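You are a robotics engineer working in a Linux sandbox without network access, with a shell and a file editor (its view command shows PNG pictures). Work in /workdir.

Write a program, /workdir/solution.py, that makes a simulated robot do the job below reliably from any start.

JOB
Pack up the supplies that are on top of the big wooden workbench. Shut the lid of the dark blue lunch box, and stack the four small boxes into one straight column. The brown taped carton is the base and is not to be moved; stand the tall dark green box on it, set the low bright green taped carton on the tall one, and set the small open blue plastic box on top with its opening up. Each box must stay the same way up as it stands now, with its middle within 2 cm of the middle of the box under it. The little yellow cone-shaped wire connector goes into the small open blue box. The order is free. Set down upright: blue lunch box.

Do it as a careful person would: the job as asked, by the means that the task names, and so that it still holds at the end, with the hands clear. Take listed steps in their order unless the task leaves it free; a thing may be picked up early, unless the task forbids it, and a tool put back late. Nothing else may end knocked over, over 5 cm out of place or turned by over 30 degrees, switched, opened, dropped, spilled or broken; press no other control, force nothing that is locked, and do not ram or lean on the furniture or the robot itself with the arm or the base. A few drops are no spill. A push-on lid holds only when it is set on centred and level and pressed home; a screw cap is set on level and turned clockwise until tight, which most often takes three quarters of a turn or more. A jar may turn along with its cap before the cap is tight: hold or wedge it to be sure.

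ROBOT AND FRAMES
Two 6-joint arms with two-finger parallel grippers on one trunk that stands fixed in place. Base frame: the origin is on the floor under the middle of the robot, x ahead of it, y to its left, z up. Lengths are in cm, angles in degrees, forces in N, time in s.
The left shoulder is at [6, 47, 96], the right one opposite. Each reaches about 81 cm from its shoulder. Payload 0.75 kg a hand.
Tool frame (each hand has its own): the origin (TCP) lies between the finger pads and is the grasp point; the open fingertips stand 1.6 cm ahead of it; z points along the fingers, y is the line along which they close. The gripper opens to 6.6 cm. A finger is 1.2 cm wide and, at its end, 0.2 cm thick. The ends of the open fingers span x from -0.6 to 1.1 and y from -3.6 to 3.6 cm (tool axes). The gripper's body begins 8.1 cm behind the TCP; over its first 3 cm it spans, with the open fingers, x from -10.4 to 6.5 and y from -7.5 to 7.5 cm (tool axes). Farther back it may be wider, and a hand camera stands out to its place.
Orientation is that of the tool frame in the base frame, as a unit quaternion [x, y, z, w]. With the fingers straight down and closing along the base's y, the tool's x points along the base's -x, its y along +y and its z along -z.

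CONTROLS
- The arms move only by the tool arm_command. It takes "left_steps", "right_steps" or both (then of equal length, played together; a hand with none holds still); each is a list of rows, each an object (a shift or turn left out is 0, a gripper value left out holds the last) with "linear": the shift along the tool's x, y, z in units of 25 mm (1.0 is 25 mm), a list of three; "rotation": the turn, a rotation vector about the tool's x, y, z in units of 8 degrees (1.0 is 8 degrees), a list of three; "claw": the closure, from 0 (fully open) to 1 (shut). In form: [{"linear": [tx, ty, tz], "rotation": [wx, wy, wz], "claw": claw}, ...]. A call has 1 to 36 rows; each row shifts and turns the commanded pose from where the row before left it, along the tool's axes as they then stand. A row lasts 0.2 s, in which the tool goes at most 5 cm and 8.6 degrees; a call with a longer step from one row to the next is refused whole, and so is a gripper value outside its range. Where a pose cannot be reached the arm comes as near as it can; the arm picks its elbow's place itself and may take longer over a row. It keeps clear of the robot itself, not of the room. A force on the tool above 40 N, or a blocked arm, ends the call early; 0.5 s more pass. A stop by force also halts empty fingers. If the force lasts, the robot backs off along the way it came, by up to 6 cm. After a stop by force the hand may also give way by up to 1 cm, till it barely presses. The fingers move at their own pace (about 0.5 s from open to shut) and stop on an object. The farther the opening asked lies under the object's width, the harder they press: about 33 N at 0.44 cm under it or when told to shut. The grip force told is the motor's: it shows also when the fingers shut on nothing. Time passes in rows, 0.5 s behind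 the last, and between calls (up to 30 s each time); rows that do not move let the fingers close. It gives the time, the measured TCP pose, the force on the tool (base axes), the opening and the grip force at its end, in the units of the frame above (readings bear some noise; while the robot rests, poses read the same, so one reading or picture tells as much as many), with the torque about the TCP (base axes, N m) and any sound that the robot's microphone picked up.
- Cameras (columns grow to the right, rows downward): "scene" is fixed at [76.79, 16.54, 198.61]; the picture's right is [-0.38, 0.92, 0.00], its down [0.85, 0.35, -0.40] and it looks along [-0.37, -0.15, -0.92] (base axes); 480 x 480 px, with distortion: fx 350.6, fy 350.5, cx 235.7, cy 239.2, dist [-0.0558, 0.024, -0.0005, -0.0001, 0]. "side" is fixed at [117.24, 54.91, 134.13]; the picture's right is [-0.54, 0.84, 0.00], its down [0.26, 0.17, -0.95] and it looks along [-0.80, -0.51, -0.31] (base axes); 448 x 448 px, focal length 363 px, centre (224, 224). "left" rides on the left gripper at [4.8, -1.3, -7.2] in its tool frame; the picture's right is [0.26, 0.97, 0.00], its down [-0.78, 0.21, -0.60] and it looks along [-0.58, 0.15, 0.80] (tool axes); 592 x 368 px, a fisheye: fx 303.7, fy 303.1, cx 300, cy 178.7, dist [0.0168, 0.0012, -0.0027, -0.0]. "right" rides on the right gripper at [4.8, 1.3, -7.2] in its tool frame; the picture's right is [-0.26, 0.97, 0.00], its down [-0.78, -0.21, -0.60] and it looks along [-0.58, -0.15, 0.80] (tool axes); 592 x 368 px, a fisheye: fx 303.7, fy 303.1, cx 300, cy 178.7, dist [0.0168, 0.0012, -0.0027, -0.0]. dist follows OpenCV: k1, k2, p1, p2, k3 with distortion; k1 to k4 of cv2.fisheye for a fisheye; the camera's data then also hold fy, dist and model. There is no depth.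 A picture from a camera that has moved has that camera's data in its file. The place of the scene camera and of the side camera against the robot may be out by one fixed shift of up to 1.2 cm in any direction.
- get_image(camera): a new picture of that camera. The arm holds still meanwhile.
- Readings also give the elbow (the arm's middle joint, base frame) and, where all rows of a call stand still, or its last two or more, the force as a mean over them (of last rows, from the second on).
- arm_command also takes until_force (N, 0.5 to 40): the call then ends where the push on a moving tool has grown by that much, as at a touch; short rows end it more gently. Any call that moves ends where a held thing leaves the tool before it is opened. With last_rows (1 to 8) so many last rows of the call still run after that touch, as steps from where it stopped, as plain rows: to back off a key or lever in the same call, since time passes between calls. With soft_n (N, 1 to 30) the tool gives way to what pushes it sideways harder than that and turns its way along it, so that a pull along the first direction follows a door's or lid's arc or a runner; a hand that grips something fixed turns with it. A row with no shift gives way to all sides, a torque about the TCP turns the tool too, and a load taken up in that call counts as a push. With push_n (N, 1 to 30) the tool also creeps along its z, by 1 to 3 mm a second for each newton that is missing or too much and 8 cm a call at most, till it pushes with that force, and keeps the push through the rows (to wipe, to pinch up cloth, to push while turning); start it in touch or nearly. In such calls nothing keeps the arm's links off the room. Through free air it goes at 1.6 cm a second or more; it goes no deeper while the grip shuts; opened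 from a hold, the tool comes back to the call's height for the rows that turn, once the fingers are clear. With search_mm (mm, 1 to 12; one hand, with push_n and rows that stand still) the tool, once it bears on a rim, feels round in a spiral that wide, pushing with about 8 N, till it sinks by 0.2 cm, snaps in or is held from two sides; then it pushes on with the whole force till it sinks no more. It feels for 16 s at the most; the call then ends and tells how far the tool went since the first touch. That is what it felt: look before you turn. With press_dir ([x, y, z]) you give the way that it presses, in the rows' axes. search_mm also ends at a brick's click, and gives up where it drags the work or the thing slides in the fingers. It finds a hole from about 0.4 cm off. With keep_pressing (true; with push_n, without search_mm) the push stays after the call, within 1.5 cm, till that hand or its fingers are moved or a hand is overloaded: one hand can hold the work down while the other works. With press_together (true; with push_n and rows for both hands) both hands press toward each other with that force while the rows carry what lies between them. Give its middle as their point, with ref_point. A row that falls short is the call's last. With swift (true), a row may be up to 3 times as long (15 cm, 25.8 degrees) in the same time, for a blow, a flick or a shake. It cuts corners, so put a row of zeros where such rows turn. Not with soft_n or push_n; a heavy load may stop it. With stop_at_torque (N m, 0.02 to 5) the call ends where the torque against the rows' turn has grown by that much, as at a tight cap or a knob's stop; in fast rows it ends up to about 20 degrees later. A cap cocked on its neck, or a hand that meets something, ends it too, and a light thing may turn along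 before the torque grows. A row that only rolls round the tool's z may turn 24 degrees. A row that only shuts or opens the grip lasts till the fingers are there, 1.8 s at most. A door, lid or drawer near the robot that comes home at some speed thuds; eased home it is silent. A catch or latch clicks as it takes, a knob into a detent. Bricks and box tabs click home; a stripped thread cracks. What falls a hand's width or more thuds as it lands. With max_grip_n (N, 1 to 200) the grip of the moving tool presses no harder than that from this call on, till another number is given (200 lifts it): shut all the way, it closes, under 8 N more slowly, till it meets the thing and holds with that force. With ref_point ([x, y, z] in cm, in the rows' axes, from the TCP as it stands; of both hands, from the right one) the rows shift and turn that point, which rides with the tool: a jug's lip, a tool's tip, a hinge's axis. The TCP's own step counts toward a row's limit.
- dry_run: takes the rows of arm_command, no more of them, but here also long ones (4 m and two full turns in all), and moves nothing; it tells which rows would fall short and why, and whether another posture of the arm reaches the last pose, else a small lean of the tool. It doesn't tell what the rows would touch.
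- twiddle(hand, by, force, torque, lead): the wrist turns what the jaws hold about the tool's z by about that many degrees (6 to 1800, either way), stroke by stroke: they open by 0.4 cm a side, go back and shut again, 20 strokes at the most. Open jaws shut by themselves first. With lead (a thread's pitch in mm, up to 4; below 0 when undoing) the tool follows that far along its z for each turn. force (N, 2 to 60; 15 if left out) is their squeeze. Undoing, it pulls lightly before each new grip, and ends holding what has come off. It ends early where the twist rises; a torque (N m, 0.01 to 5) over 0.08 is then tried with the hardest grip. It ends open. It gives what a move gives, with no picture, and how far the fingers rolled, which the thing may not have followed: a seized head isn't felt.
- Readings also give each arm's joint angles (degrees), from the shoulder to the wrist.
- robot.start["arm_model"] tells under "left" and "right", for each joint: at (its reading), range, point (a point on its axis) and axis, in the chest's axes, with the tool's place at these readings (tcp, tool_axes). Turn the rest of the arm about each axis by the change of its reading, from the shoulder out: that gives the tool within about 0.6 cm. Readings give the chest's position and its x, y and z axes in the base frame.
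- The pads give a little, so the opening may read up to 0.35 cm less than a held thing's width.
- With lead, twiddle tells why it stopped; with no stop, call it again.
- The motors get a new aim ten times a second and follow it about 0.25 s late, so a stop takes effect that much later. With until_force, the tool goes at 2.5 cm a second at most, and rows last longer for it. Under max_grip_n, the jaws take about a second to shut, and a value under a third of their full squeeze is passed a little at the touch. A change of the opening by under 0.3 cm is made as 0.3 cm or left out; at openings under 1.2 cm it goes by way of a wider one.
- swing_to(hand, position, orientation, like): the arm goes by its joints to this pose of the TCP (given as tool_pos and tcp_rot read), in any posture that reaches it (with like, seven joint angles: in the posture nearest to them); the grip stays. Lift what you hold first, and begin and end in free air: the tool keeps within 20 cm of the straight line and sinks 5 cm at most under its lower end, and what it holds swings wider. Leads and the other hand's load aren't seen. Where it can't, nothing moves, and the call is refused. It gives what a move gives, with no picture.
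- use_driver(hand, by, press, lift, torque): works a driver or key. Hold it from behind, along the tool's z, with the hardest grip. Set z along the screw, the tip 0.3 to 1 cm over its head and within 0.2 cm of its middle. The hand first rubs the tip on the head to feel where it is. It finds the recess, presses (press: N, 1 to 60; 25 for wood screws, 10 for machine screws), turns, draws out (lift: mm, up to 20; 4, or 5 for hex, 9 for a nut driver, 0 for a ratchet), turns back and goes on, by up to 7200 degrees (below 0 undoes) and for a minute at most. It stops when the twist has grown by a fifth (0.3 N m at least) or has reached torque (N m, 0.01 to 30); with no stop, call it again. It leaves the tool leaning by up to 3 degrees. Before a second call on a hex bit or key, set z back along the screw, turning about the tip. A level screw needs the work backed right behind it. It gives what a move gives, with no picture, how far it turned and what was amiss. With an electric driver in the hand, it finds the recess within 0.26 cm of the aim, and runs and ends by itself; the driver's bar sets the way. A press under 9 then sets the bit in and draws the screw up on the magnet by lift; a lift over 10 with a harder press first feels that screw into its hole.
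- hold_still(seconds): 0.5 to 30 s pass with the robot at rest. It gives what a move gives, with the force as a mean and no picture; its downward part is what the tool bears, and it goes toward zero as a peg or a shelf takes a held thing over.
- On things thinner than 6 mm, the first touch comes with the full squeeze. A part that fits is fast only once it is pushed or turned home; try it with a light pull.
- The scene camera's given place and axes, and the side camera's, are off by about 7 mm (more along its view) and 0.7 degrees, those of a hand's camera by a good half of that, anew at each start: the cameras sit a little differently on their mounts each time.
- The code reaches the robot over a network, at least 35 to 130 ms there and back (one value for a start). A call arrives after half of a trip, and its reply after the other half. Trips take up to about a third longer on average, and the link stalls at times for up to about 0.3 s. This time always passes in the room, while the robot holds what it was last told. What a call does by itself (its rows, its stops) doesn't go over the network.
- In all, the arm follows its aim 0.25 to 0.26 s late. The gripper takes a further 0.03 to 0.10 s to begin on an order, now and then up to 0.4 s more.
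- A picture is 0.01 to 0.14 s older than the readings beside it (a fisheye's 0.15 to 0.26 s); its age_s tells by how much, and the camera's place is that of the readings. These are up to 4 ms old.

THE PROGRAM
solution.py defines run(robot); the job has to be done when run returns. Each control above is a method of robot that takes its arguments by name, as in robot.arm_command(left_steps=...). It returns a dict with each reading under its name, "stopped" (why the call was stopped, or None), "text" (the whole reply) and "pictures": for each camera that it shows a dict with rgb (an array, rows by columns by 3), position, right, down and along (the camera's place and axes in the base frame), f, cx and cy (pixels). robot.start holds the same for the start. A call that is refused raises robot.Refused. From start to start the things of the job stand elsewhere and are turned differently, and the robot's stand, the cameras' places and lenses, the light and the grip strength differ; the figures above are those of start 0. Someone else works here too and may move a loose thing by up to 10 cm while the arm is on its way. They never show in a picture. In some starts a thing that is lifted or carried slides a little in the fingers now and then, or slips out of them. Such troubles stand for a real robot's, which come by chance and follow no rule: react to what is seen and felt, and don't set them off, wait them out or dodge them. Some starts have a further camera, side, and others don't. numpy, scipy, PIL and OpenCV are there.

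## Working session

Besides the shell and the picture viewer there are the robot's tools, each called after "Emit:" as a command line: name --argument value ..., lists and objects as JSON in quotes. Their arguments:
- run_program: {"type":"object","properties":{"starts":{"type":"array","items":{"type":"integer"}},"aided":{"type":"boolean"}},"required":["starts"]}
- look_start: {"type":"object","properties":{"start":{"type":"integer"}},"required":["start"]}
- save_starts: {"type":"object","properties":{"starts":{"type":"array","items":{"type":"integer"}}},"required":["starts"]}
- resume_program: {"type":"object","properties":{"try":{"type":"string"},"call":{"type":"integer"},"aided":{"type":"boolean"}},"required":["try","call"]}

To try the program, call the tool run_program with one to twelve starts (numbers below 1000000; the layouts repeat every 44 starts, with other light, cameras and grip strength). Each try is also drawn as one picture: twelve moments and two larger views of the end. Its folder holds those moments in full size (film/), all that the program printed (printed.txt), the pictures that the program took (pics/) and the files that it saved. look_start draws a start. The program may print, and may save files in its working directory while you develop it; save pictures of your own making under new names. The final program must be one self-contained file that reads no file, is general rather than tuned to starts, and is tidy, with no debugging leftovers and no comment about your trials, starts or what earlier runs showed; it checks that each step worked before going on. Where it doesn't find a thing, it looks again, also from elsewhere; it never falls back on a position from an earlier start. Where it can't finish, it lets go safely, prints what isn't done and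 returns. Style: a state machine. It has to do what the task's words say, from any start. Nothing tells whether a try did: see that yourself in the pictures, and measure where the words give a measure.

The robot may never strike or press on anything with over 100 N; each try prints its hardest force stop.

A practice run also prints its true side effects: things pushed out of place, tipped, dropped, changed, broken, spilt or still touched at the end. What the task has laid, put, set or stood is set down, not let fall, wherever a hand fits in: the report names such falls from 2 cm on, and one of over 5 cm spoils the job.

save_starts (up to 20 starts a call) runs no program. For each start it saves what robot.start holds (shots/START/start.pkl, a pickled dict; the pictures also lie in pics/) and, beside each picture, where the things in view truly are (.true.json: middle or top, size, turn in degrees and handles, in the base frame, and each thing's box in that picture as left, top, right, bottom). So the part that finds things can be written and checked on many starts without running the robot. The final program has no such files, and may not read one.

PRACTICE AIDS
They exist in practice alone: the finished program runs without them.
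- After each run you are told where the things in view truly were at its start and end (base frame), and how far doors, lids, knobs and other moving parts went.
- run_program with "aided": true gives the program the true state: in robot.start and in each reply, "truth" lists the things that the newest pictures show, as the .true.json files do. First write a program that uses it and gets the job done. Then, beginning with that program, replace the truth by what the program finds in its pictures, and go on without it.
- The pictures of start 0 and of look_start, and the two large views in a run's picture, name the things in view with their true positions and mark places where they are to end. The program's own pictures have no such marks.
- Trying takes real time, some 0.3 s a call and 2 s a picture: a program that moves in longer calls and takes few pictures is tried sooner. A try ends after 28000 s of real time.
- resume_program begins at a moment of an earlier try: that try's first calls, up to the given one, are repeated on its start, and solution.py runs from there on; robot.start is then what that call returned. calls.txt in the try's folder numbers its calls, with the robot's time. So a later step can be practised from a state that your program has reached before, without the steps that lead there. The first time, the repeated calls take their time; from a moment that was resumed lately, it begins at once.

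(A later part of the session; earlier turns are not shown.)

View /workdir/dev/a.png

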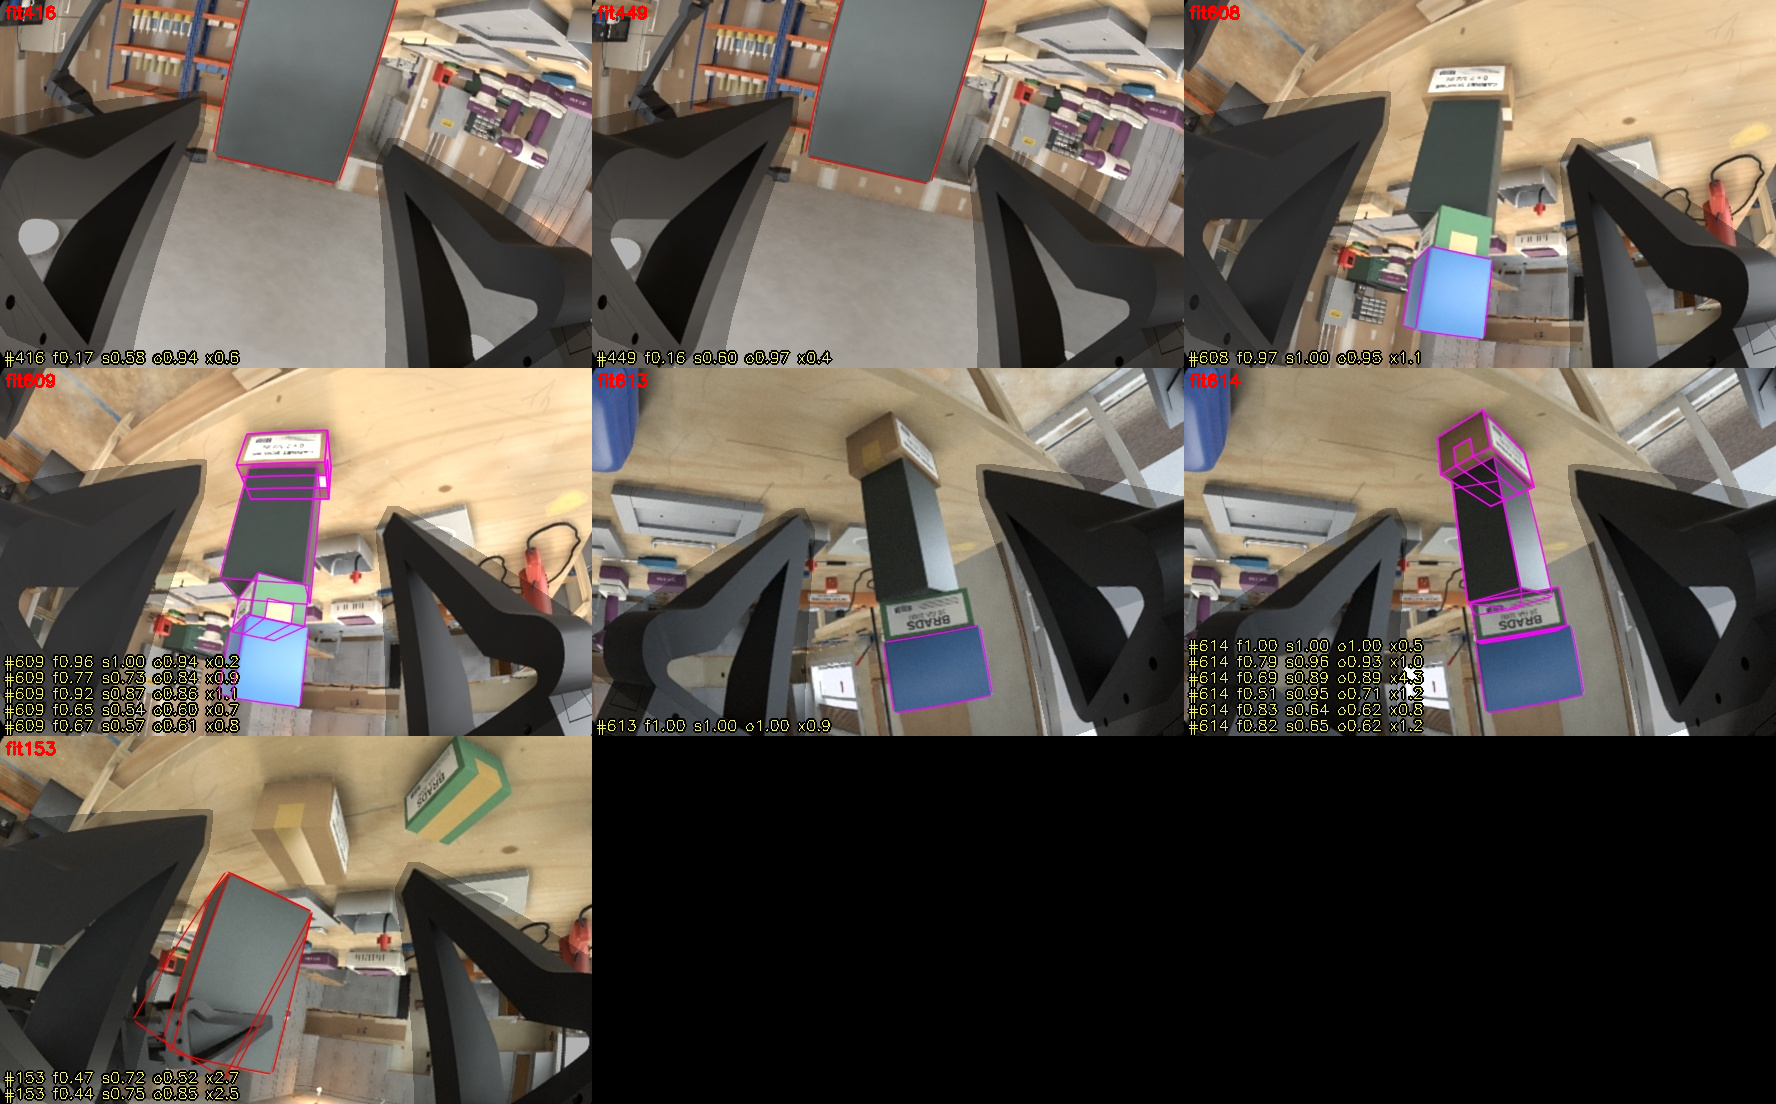

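```bash
cd /workdir/dev; ls; wc -l parts/*; cat mk.sh; cat parts/10_head.py parts/15_paint.py parts/20_shapes.py
```

```text
a.png
a1.py
a2.py
a3.py
a4.py
a5.py
a6.py
a7.py
a8.py
b.png
b1.py
b2.py
b3.py
b4.py
b5.py
b6.py
b7.py
b8.py
b9.py
c.png
c1.py
c2.py
c3.py
c4.py
c5.py
c6.py
c7.py
c8.py
cam.py
core0.py
cstat.py
dbg.py
dbg_run.py
e1.py
e2.py
e3.py
e4.py
ed.py
f1.py
g1.py
g2.py
g7.py
h0.py
h1.py
kin.py
lay.py
lg.sh
m1.png
m2.png
m3.png
mk.sh
mont.py
p0.txt
p1.txt
parts
parts_v1
parts_v2
pm.py
summ.py
td.py
vis.py
x1.py
x2.py
x3.py
x4.py
x5.py
x6.py
z1.png
zoom.py
  116 parts/10_head.py
   14 parts/15_paint.py
  149 parts/20_shapes.py
  281 parts/30_view.py
  325 parts/40_arm.py
  107 parts/50_world.py
  178 parts/55_eyes.py
  340 parts/60_plan.py
  109 parts/65_route.py
  243 parts/70_skills.py
  160 parts/80_job.py
 2022 total
#!/bin/bash
# mk.sh [experiment]  -> solution.py with debug tail
cd /workdir/dev; if [ -n "$1" ]; then cat parts/[1-8]*.py dbg.py $1 > ../solution.py; else cat parts/*.py dbg.py dbg_run.py > ../solution.py; fi; python3 -m py_compile ../solution.py && wc -l ../solution.py
"""Shut the lunch box, put the wire connector into the open box and stack the four boxes.

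The scene camera gives the layout. A hand's own camera lines its fingers up with what it grips,
and the other hand's camera watches each box on to the column. Boxes that the stacking arm
cannot reach are passed to it by way of the bench.

Lengths are in cm, angles in degrees, forces in N. A pose is a 4 x 4 matrix in the base frame.
"""
import contextlib
import copy
import itertools
from collections import Counter
from dataclasses import dataclass
from enum import Enum, IntEnum, auto

import cv2
import numpy as np
from scipy.linalg import block_diag
from scipy.spatial.transform import Rotation

BENCH = 90.0
WORK_AREA = ((40.0, 82.0), (-64.0, 66.0))
CLUTTER_X = 77.0
X, Y, Z = np.eye(3)
RANDOM = np.random.default_rng(0)


class Trouble(Exception):
    """A step did not work out."""


class Stopped(Trouble):
    """The robot ended a move early."""


# ---------------------------------------------------------------------------------- geometry

def turn(axis, degrees):
    """Rotation matrices about axis 0, 1 or 2."""
    angle = np.radians(np.asarray(degrees, float))
    i, j = (axis + 1) % 3, (axis + 2) % 3
    matrix = np.zeros(angle.shape + (3, 3))
    matrix[..., axis, axis] = 1
    matrix[..., i, i] = matrix[..., j, j] = np.cos(angle)
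    matrix[..., j, i], matrix[..., i, j] = np.sin(angle), -np.sin(angle)
    return matrix


def pose_of(position=(0, 0, 0), axes=np.eye(3)):
    position = np.asarray(position, float)
    pose = np.zeros(np.broadcast_shapes(position.shape[:-1], axes.shape[:-2]) + (4, 4))
    pose[..., :3, :3], pose[..., :3, 3], pose[..., 3, 3] = axes, position, 1
    return pose


def inverse(pose):
    axes = np.swapaxes(pose[..., :3, :3], -1, -2)
    return pose_of(-(axes @ pose[..., :3, 3:])[..., 0], axes)


def carry(pose, points):
    """Points given in a pose's frame, in the frame around it."""
    return points @ np.swapaxes(pose[..., :3, :3], -1, -2) + pose[..., None, :3, 3]


def shifted(pose, shift):
    return pose_of(shift) @ pose


def twist(values, pivot):
    """The motion by a shift and a rotation vector (six values) about a pivot."""
    axes = Rotation.from_rotvec(values[..., 3:].reshape(-1, 3), degrees=True).as_matrix()
    axes = axes.reshape(values.shape[:-1] + (3, 3))
    return pose_of(values[..., :3] + pivot - axes @ pivot, axes)


def between(start, end):
    """The shift and the rotation vector, in base axes, from one pose to another."""
    turned = Rotation.from_matrix(end[:3, :3] @ start[:3, :3].T).as_rotvec(degrees=True)
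    return np.r_[end[:3, 3] - start[:3, 3], turned]


def wrap(angle, period=360):
    return (angle + period / 2) % period - period / 2


def heading(vector):
    return np.degrees(np.arctan2(vector[..., 1], vector[..., 0]))


def lean(pose):
    return np.degrees(np.arccos(np.clip(pose[..., 2, 2], -1, 1)))


def norm(vectors):
    return np.sqrt((np.asarray(vectors) ** 2).sum(-1))


def grid(*ranges):
    return np.stack(np.meshgrid(*ranges, indexing="ij"), -1).reshape(-1, len(ranges))


def cells(length, spacing):
    """The middles of equal cells that fill a length centred on zero."""
    count = max(1, round(length / spacing))
    return (np.arange(count) + 0.5) * length / count - length / 2


def resampled(rows, places, new_places):
    return np.transpose([np.interp(new_places, places, column) for column in rows.T])


def ramp(values, zero, one):
    return np.clip((values - zero) / (one - zero), 0, 1)


class Paint(IntEnum):
    BLUE = 0
    NAVY = 1
    GREEN = 2
    DARK = 3
    YELLOW = 4
    BROWN = 5
    TAPE = 6
    GREEN_SIDE = 7
    BROWN_SIDE = 8
    DARK_SIDE = 9
    FINGER = 10


# ------------------------------------------------------------------------------------ shapes

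@dataclass
class Edge:
    """A straight edge, where two faces meet or where two paints meet on one face."""
    middle: np.ndarray
    half: np.ndarray
    faces: tuple
    paint: Paint
    inward: np.ndarray
    radius: float = 0.0
    crease_shift: np.ndarray = 0.0


class Shape:
    """What a camera sees of a thing: small coloured patches of its surface, and its edges."""

    def __init__(self, size):
        self.size = np.array(size, float)
        self.points, self.normals = np.zeros((0, 3)), np.zeros((0, 3))
        self.areas, self.paints = np.zeros(0), np.zeros(0, int)
        self.edges = []

    def add_patches(self, points, normals, area, paints):
        count = len(points)
        self.points = np.r_[self.points, points]
        self.normals = np.r_[self.normals, np.broadcast_to(normals, (count, 3))]
        self.areas = np.r_[self.areas, np.broadcast_to(area, count)]
        self.paints = np.r_[self.paints, np.broadcast_to(paints, count)]

    def add_block(self, size, paint_at, spacing, pose=np.eye(4)):
        """The six faces of a block; paint_at(points, normal) tells their colours."""
        size = np.array(size, float)
        for axis, side in itertools.product(range(3), (-1, 1)):
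            ranges = [cells(length, spacing) for length in size]
            ranges[axis] = [side * size[axis] / 2]
            points, normal = grid(*ranges), side * np.eye(3)[axis]
            self.add_patches(carry(pose, points), pose[:3, :3] @ normal,
                             size.prod() / size[axis] / len(points), paint_at(points, normal))

    def add_prism(self, ring, height, paint, spacing, pose, taper=1.0):
        """A solid on a convex ring of floor points; its top is the ring shrunk to `taper`."""
        low, high = carry(pose, ring), carry(pose, ring * taper + Z * height)
        axis, foot, head = pose[:3, 2], low.mean(0), high.mean(0)
        sides = np.cross(np.roll(low, -1, 0) - low, high - low)
        normals = sides / norm(sides)[:, None]
        for i, j in zip(range(-1, len(ring) - 1), range(len(ring))):
            length = norm(low[j] - low[i])
            for near, far, normal in (((low[i], low[j]), (high[i], high[j]), normals[i]),
                                      ((low[i], low[j]), (foot, foot), -axis),
                                      ((high[i], high[j]), (head, head), axis)):
                depth = norm(np.cross(far[0] - near[0], near[1] - near[0])) / norm(near[1] - near[0])
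                u, v = grid(cells(1, spacing / length) + 0.5, cells(1, spacing / depth) + 0.5).T[..., None]
                points = (1 - v) * (near[0] + u * (near[1] - near[0])) + v * (far[0] + u * (far[1] - far[0]))
                widths = (1 - v[:, 0]) * norm(near[1] - near[0]) + v[:, 0] * norm(far[1] - far[0])
                self.add_patches(points, normal, widths * depth / len(points), paint)
            for a, b, other, radius in ((low[i], low[j], -axis, 0), (high[i], high[j], axis, 0),
                                        (low[j], high[j], normals[j], 1e-6)):
                self.edges.append(Edge((a + b) / 2, (b - a) / 2, (normals[i], other), paint,
                                       -normals[i] - other, radius))

    def add_outline(self, paint, corner=0.0, wall=0.0):
        """The twelve edges; upright ones may be rounded, and an open top has walls."""
        for axis, a, b in itertools.product(range(3), (-1, 1), (-1, 1)):
            along, first, second = np.roll(np.eye(3), -axis, 0) * [[1], [a], [b]]
            outward = first + second
            self.edges.append(Edge(outward * self.size / 2, along * (self.size / 2 - corner),
                                   (first, second), paint, -outward, corner * (axis == 2),
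                                   -wall * (outward - Z) * (outward[2] > 0)))


def plain_box(size, paint, side_paint, corner, wall=0.0):
    shape = Shape(size)
    shape.add_block(size, lambda points, normal: paint if normal[2] else side_paint, 0.7)
    shape.add_outline(side_paint, corner, wall)
    return shape


def taped_carton(size, paint, labelled, tape_width, tape_drop):
    """Tape runs along the top and down both ends; either long side may bear the label."""
    length, _, height = size

    def paint_at(points, normal):
        taped = (np.abs(points[:, 1]) < tape_width / 2) & (points[:, 2] > height / 2 - tape_drop)
        return np.where(taped, Paint.TAPE, labelled if normal[1] else paint)

    shape = Shape(size)
    shape.add_block(size, paint_at, 0.55)
    shape.add_outline(paint)
    for side in (-1, 1):
        across = side * Y * tape_width / 2
        shape.edges.append(Edge(across + Z * height / 2, X * length / 2, (Z,), paint, side * Y))
        for end in (-X, X):
            middle = end * length / 2 + across + Z * (height - tape_drop) / 2
            shape.edges.append(Edge(middle, Z * tape_drop / 2, (end,), paint, side * Y))
        middle = side * X * length / 2 + Z * (height / 2 - tape_drop)
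        shape.edges.append(Edge(middle, Y * tape_width / 2, (side * X,), paint, -Z))
    return shape


def rounded(length, width, radius, steps):
    """The ring of floor points of a rectangle with round corners, anticlockwise."""
    return np.array([turn(2, 90 * corner + angle) @ X * radius
                     + np.sign(turn(2, 90 * corner + 45) @ X) * [length / 2 - radius, width / 2 - radius, 0]
                     for corner in range(4) for angle in cells(90, 90 / steps) + 45])


def winged_cone(lying_towards=None):
    """The connector, on its wide end or on its side with its tip towards a heading."""
    shape, frame = Shape((2.4, 1.5, 2.4)), np.eye(4)
    if lying_towards is not None:
        frame = pose_of(-0.6 * Z, turn(2, lying_towards) @ turn(1, 98) @ turn(2, 90))
    shape.add_prism(rounded(1.5, 1.5, 0.75, 3), 2.4, Paint.YELLOW, 0.2, frame @ pose_of(-1.2 * Z), 0.55)
    for side in (-1, 1):
        shape.add_block((0.52, 0.2, 1.0), lambda points, normal: Paint.YELLOW, 0.2,
                        frame @ pose_of((side * 0.94, 0, -0.45)))
    return shape


def fingertips(opening):
    """The outline of the fingers' ends as the hand's own camera sees it, in the tool frame."""
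    shape = Shape((2.6, opening, 2.8))
    for side in (-1, 1):
        corners = (np.array([(1.39, 1.31, -1.2), (0.81, 0.16, 1.6), (0.81, 0, 1.6), (-0.17, 0, 1.6),
                             (-1.18, 0.28, -1.2)]) + Y * opening / 2) * [1, side, 1]
        shape.add_patches(corners.mean(0)[None], X - Z, 1.0, Paint.FINGER)
        for a, b in corners[[(0, 1), (2, 3), (3, 4)], :]:
            shape.edges.append(Edge((a + b) / 2, (b - a) / 2, (X - Z,), Paint.FINGER,
                                    corners.mean(0) - (a + b) / 2))
    return shape


LUNCH_BOX_SIZE = np.array([13.9, 21.1, 4.3])
LID_THICKNESS = 2.4
HINGE = np.array([-7.1, 0.0, 2.25])


def lid_pose(angle):
    """The lid's frame in the lunch box's: its origin is the middle of the lid's underside."""
    return pose_of(HINGE, turn(1, -angle)) @ pose_of(-HINGE * X)


def lunch_box(angle):
    shape = Shape(LUNCH_BOX_SIZE)
    ring = rounded(*LUNCH_BOX_SIZE[:2], 2.2, 2)
    shape.add_prism(ring, LUNCH_BOX_SIZE[2], Paint.NAVY, 1.2, pose_of(LUNCH_BOX_SIZE * Z / 2, turn(0, 180)), 0.9)
    shape.add_prism(ring, LID_THICKNESS, Paint.NAVY, 1.2, lid_pose(angle), 0.92)
    return shape
```

```bash
cd /workdir/dev; cat parts/30_view.py
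```

```text
# ------------------------------------------------------------------------------------ seeing

WOOD_TINT = np.array([0.12, -0.25])


def camera_pose(picture):
    axes = Rotation.from_matrix(np.transpose([picture[key] for key in ("right", "down", "along")]))
    return pose_of(picture["position"], axes.as_matrix())


class View:
    """One picture, with its camera and how well each pixel matches each paint."""

    def __init__(self, picture, camera=None):
        self.camera, self.pose = camera, camera_pose(picture)
        self.focal = np.array([picture["f"], picture.get("fy", picture["f"])])
        self.centre = np.array([picture["cx"], picture["cy"]])
        self.fisheye = picture.get("model") == "fisheye"
        self.distortion = np.array(picture.get("dist", np.zeros(5)), float)
        self.rgb = np.asarray(picture["rgb"], np.float32)
        self.opponent = cv2.GaussianBlur(self.rgb, (0, 0), 0.6) @ np.float32(
            [[0.33, 2.0, 0.0], [0.34, -2.0, 1.3], [0.33, 0.0, -1.3]])
        self.matches = self.match_paints()
        self.open = np.ones(self.rgb.shape[:2], np.float32)

    def match_paints(self):
        """Colours are taken as log ratios, with the bare wood in the picture as the reference."""
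        logs = np.log(cv2.GaussianBlur(self.rgb, (0, 0), 1.0 if self.fisheye else 0.6) + 4)
        red, blue, light = logs[..., 0] - logs[..., 1], logs[..., 2] - logs[..., 1], logs[..., 1]
        tint, level = WOOD_TINT, 5.0
        for reach in (0.09, 0.05, 0.04):
            wood = (np.abs(red - tint[0]) < reach) & (np.abs(blue - tint[1]) < reach + 0.02)
            wood &= light > 4.6
            if wood.mean() > 0.03:
                tint, level = np.median([red[wood], blue[wood]], axis=1), np.median(light[wood])
        red, blue, light = red + WOOD_TINT[0] - tint[0], blue + WOOD_TINT[1] - tint[1], light - level
        grey = ramp(np.hypot(red - 0.03, blue + 0.04), 0.15, 0.09)
        match = np.zeros((len(Paint),) + red.shape, np.float32)
        match[Paint.BLUE] = (ramp(red, -0.08, -0.2) * ramp(blue, -0.02, 0.1)
                             * ramp(red + 0.8 * blue, 0.04, -0.04))
        match[Paint.NAVY] = (ramp(blue, 0.08, 0.2) * ramp(red, 0.0, -0.05)
                             * ramp(red + 0.8 * blue, -0.04, 0.04))
        match[Paint.GREEN] = ramp(red, 0.0, -0.14) * ramp(blue, -0.1, -0.18)
        match[Paint.DARK] = (ramp(light, -0.15, -0.45) * ramp(red, 0.03, -0.06) * ramp(red, -0.3, -0.2)
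                             * ramp(blue, 0.12, 0.04) * ramp(blue, -0.26, -0.18))
        match[Paint.YELLOW] = ramp(blue, -0.48, -0.62) * ramp(red, 0.32, 0.24) * ramp(red, -0.05, 0.03)
        match[Paint.BROWN] = (ramp(red, 0.12, 0.18) * ramp(red, 0.36, 0.3)
                              * ramp(blue, -0.2, -0.28) * ramp(blue, -0.56, -0.46))
        match[Paint.TAPE] = np.maximum(
            ramp(blue - red * 0.5, -0.42, -0.52) * ramp(red, 0.02, 0.1) * ramp(red, 0.32, 0.26),
            0.5 * ramp(light, 0.15, 0.3))
        match[Paint.GREEN_SIDE] = np.maximum(match[Paint.GREEN], 0.7 * grey)
        match[Paint.BROWN_SIDE] = np.maximum(match[Paint.BROWN], 0.7 * grey)
        match[Paint.DARK_SIDE] = np.maximum(
            match[Paint.DARK], 0.55 * ramp(light, -0.3, -0.55) * ramp(blue, 0.12, 0.04))
        match[Paint.FINGER] = ramp(self.opponent[..., 0], 95, 70)
        return match

    def pixels(self, points):
        """Where points given in the camera's frame show."""
        k = self.distortion
        if self.fisheye:
            radius = norm(points[..., :2])[..., None] + 1e-9
            angle = np.arctan2(radius, points[..., 2:])
            square = angle * angle
            bent = angle * (1 + square * (k[0] + square * (k[1] + square * (k[2] + square * k[3]))))
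            flat = points[..., :2] * np.where(angle < 1.6, bent, angle) / radius
        else:
            flat = points[..., :2] / np.maximum(points[..., 2:], 1e-3)
            square = (flat * flat).sum(-1, keepdims=True)
            skew = k[[3, 2]] * square + 2 * flat * (flat @ k[[3, 2]])[..., None]
            flat = flat * (1 + square * (k[0] + square * (k[1] + square * k[4]))) + skew
        return flat * self.focal + self.centre

    @staticmethod
    def sample(image, pixels):
        """The image's values at rows of pixels; zero outside it."""
        pixels = np.clip(pixels, -9, 9999).astype(np.float32)
        return cv2.remap(image, pixels[..., 0], pixels[..., 1], cv2.INTER_LINEAR)

    def cover(self, shape, relative, chosen):
        """Per pose of the shape in the camera's frame: the area of its patches that matches
        their paint, and the area of them that shows at all (both in pixels)."""
        points = carry(relative, shape.points[chosen])
        normals = shape.normals[chosen] @ np.swapaxes(relative[..., :3, :3], -1, -2)
        facing = np.maximum(-(normals * points).sum(-1), 0) / norm(points) ** 3
        pixels = self.pixels(points)
        areas = facing * shape.areas[chosen] * self.focal.prod() * self.sample(self.open, pixels)
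        matching = np.zeros(len(relative))
        for paint in np.unique(shape.paints[chosen]):
            mine = shape.paints[chosen] == paint
            matching += (self.sample(self.matches[paint], pixels[:, mine]) * areas[:, mine]).sum(-1)
        return matching, areas.sum(-1)


def hidden_behind(eye, points, blocks, balls):
    """Which points are hidden from the eye by blocks (pose, size) or balls (x, y, z, radius)."""
    hidden = np.zeros(len(points), bool)
    for pose, size in blocks:
        origin = carry(inverse(pose), eye[None])
        rays = carry(inverse(pose), points) - origin + 1e-9
        ends = (np.multiply.outer([-0.5, 0.5], size)[:, None] - origin) / rays
        enter, leave = ends.min(0).max(-1), ends.max(0).min(-1)
        hidden |= (enter < leave) & (leave > 0) & (enter < 0.995)
    if len(balls):
        rays, middles = points - eye, balls[:, :3] - eye
        nearest = np.clip(rays @ middles.T / norm(rays)[:, None] ** 2, 0, 1)
        hidden |= (norm(nearest[..., None] * rays[:, None] - middles) < balls[:, 3]).any(-1)
    return hidden


class Fit:
    """The pose of a shape that best explains a view.

    Both the shape and the camera may be off from where they are thought to be. `doubt` holds the
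    standard deviations of the shape's shift and turn; `camera_doubt` is the square root of the
    covariance of the camera's shift and turn about `pivot`.
    """

    def __init__(self, view, shape, guess, doubt, camera_doubt=np.zeros((6, 0)), pivot=np.zeros(3),
                 blocks=(), balls=()):
        self.view, self.shape, self.guess, self.pivot = view, shape, guess, pivot
        self.camera_guess, self.blocks, self.balls = view.pose, blocks, balls
        self.doubt = block_diag(np.diag(doubt)[:, np.array(doubt) > 0], camera_doubt)
        self.state = np.zeros(self.doubt.shape[1])
        self.covariance = np.eye(len(self.state))
        self.area = self.fill = self.shown = self.outline = 0.0

    def poses(self, states):
        """The shape's and the camera's poses for states counted in standard deviations."""
        values = states @ self.doubt.T
        return (twist(values[..., :6], self.guess[:3, 3]) @ self.guess,
                twist(values[..., 6:], self.pivot) @ self.camera_guess)

    def relative(self, states):
        pose, camera = self.poses(states)
        return inverse(camera) @ pose

    @property
    def pose(self):
        return self.poses(self.state)[0]

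    @property
    def camera(self):
        return self.poses(self.state)[1]

    def unhidden(self, points):
        pose, camera = self.poses(self.state)
        return ~hidden_behind(camera[:3, 3], carry(pose, points), self.blocks, self.balls)

    def patches_in_sight(self, most):
        eye = inverse(self.relative(self.state))[:3, 3]
        rays = eye - self.shape.points
        facing = (rays * self.shape.normals).sum(-1) > -0.15 * norm(rays)
        chosen = np.flatnonzero(facing & self.unhidden(self.shape.points))
        return np.sort(RANDOM.permutation(chosen)[:most])

    def search(self, rounds=12, tries=300):
        """Random search for the pose whose patches cover the most matching colour."""
        spread = np.eye(len(self.state)) * 1.3
        for step in range(rounds):
            chosen = self.patches_in_sight(400 if step < rounds - 3 else 1000)
            if len(chosen) < 10:
                break
            states = self.state + RANDOM.normal(size=(tries * (1 if step else 4), len(spread))) @ spread
            matching, area = self.view.cover(self.shape, self.relative(states), chosen)
            score = (2 * matching - area) / (area.max() + 1) - 0.002 * (states ** 2).sum(-1)
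            best = states[np.argsort(score)[-tries // 10:]]
            offsets = best - self.state
            spread = np.linalg.cholesky(0.7 * offsets.T @ offsets / len(best) * (0.6 if step else 0.4)
                                        + 0.35 * spread.T @ spread).T
            self.state = best[-tries // 20:].mean(0)
        return self.judge()

    def judge(self):
        """fill: how much of what shows has the right colour; shown: how much of the shape shows."""
        relative = self.relative(self.state)
        points = carry(relative, self.shape.points)
        facing = np.maximum(-(self.shape.normals @ relative[:3, :3].T * points).sum(-1), 0)
        whole = (facing / norm(points) ** 3 * self.shape.areas).sum() * self.view.focal.prod()
        chosen = self.patches_in_sight(None)
        self.area = self.fill = self.shown = 0.0
        if len(chosen):
            matching, area = self.view.cover(self.shape, relative[None], chosen)
            self.area, self.fill, self.shown = area[0], matching[0] / (area[0] + 1), area[0] / (whole + 1)
        return self

    def edge_samples(self):
        """Points on the edges in sight, their directions, a point on the painted side of each,
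        the paint, and whether it is a crease between two faces in sight."""
        eye = inverse(self.relative(self.state))[:3, 3]
        rows = []
        for index, edge in enumerate(self.shape.edges):
            middle, along = edge.middle, edge.half / norm(edge.half)
            ray = (eye - middle) / norm(eye - middle)
            seen = [ray @ face for face in edge.faces]
            crease = len(seen) == 2 and min(seen) > 0.04
            if max(seen) < 0.04 or (crease and edge.radius):
                continue
            if crease:
                middle = middle + edge.crease_shift
            elif edge.radius:
                aside = np.cross(along, ray) / norm(np.cross(along, ray))
                middle = middle + edge.radius * (edge.inward - aside * np.sign(aside @ edge.inward))
            count = int(np.clip(norm(edge.half) * self.view.focal[0] / norm(eye - middle) / 1.5, 3, 30))
            for point in middle + np.outer(cells(1.85, 1.85 / count), edge.half):
                rows.append((point, along, edge.inward, edge.paint, crease, index))
        if not rows:
            return None
        columns = [np.array(column) for column in zip(*rows)]
        pixels = self.view.pixels(carry(self.relative(self.state), columns[0]))
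        keep = self.unhidden(columns[0]) & (self.view.sample(self.view.open, pixels[None])[0] > 0.99)
        return [column[keep] for column in columns] if keep.sum() > 8 else None

    def find_edges(self, samples, reach):
        """Across each sample: the outward normal, where the picture's edge lies, and its weight."""
        points, along, inside, paints, creases = samples[:5]
        view, relative = self.view, self.relative(self.state)
        here, ahead, within = (view.pixels(carry(relative, points + step * 0.05))
                               for step in (0, along, inside))
        tangent = (ahead - here) / (norm(ahead - here)[:, None] + 1e-9)
        normal = tangent[:, ::-1] * [1, -1]
        normal *= np.where(((within - here) * normal).sum(-1) > 0, -1, 1)[:, None]
        offsets = np.arange(-reach, reach + 0.1, 0.5)
        line = here[:, None] + offsets[:, None] * normal[:, None]
        normals, tangents = normal[:, None], tangent[:, None]
        step = sum(view.sample(view.opponent, line + normals + side * tangents)
                   - view.sample(view.opponent, line - normals + side * tangents)
                   for side in (-1.5, 0, 1.5)) / 3
        strength = norm(step)
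        painted = np.zeros_like(strength)
        for paint in np.unique(paints):
            mine = paints == paint
            inner, outer = (view.sample(view.matches[paint], (line + side * normals)[mine])
                            for side in (-2, 2.5))
            painted[mine] = np.where(creases[mine, None], (inner + outer) / 3, inner * (1 - 0.6 * outer))
        clear = np.minimum(*(view.sample(view.open, line + side * normals) for side in (-2, 2))) > 0.99
        peak = (strength >= np.roll(strength, 1, 1)) & (strength >= np.roll(strength, -1, 1))
        worth = strength / (strength + 12) * ramp(strength, 3, 7) * (0.1 + painted) * peak * clear
        worth[:, [0, -1]] = 0
        best = np.clip((worth * np.exp(-(offsets / reach) ** 2)).argmax(1), 1, len(offsets) - 2)
        before, top, after = (strength[np.arange(len(best)), best + i] for i in (-1, 0, 1))
        fine = np.clip(0.25 * (after - before) / (2 * top - before - after + 1e-6), -0.5, 0.5)
        found = here + (offsets[best] + fine)[:, None] * normal
        return normal, found, worth[np.arange(len(best)), best]

    def polish(self, reaches=(8, 6, 4, 3, 2, 2)):
        """Gauss-Newton steps that lay the shape's edges on the picture's."""
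        size = len(self.state)
        for reach in reaches:
            samples = self.edge_samples()
            if samples is None:
                self.outline = 0.0
                break
            normal, found, worth = self.find_edges(samples, reach)
            for _ in range(3):
                states = self.state + np.r_[np.zeros((1, size)), 0.01 * np.eye(size)]
                misses = ((self.view.pixels(carry(self.relative(states), samples[0])) - found)
                          * normal).sum(-1)
                slopes, miss = (misses[1:] - misses[0]) / 0.01, misses[0]
                weights = worth / (1 + (miss / (0.3 * reach)) ** 2) ** 2
                self.covariance = np.linalg.inv((slopes * weights) @ slopes.T + np.eye(size))
                self.state = self.state - self.covariance @ (slopes @ (weights * miss) + self.state)
            outer = ~samples[4]
            self.outline = ((np.abs(miss) < 1.2) & (worth > 0.12))[outer].sum() / max(outer.sum(), 1)
            self.marks = found, worth, miss, samples
        return self.judge()

    def solve(self):
        """The best of a few searches and of the guess itself."""
        fits = [copy.copy(self).polish((10, 10, 8, 6, 4, 3, 2, 2))]
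        for reach in (8, 14, 11, 18):
            fits.append(copy.copy(self).search().polish((reach, reach, 8, 6, 4, 3, 2, 2)))
            if fits[-1].outline > 0.85 and fits[-1].fill > 0.6:
                break
        return max(fits, key=Fit.merit)

    def merit(self):
        return self.outline * (1 + self.fill) - 0.005 * self.state @ self.state
```

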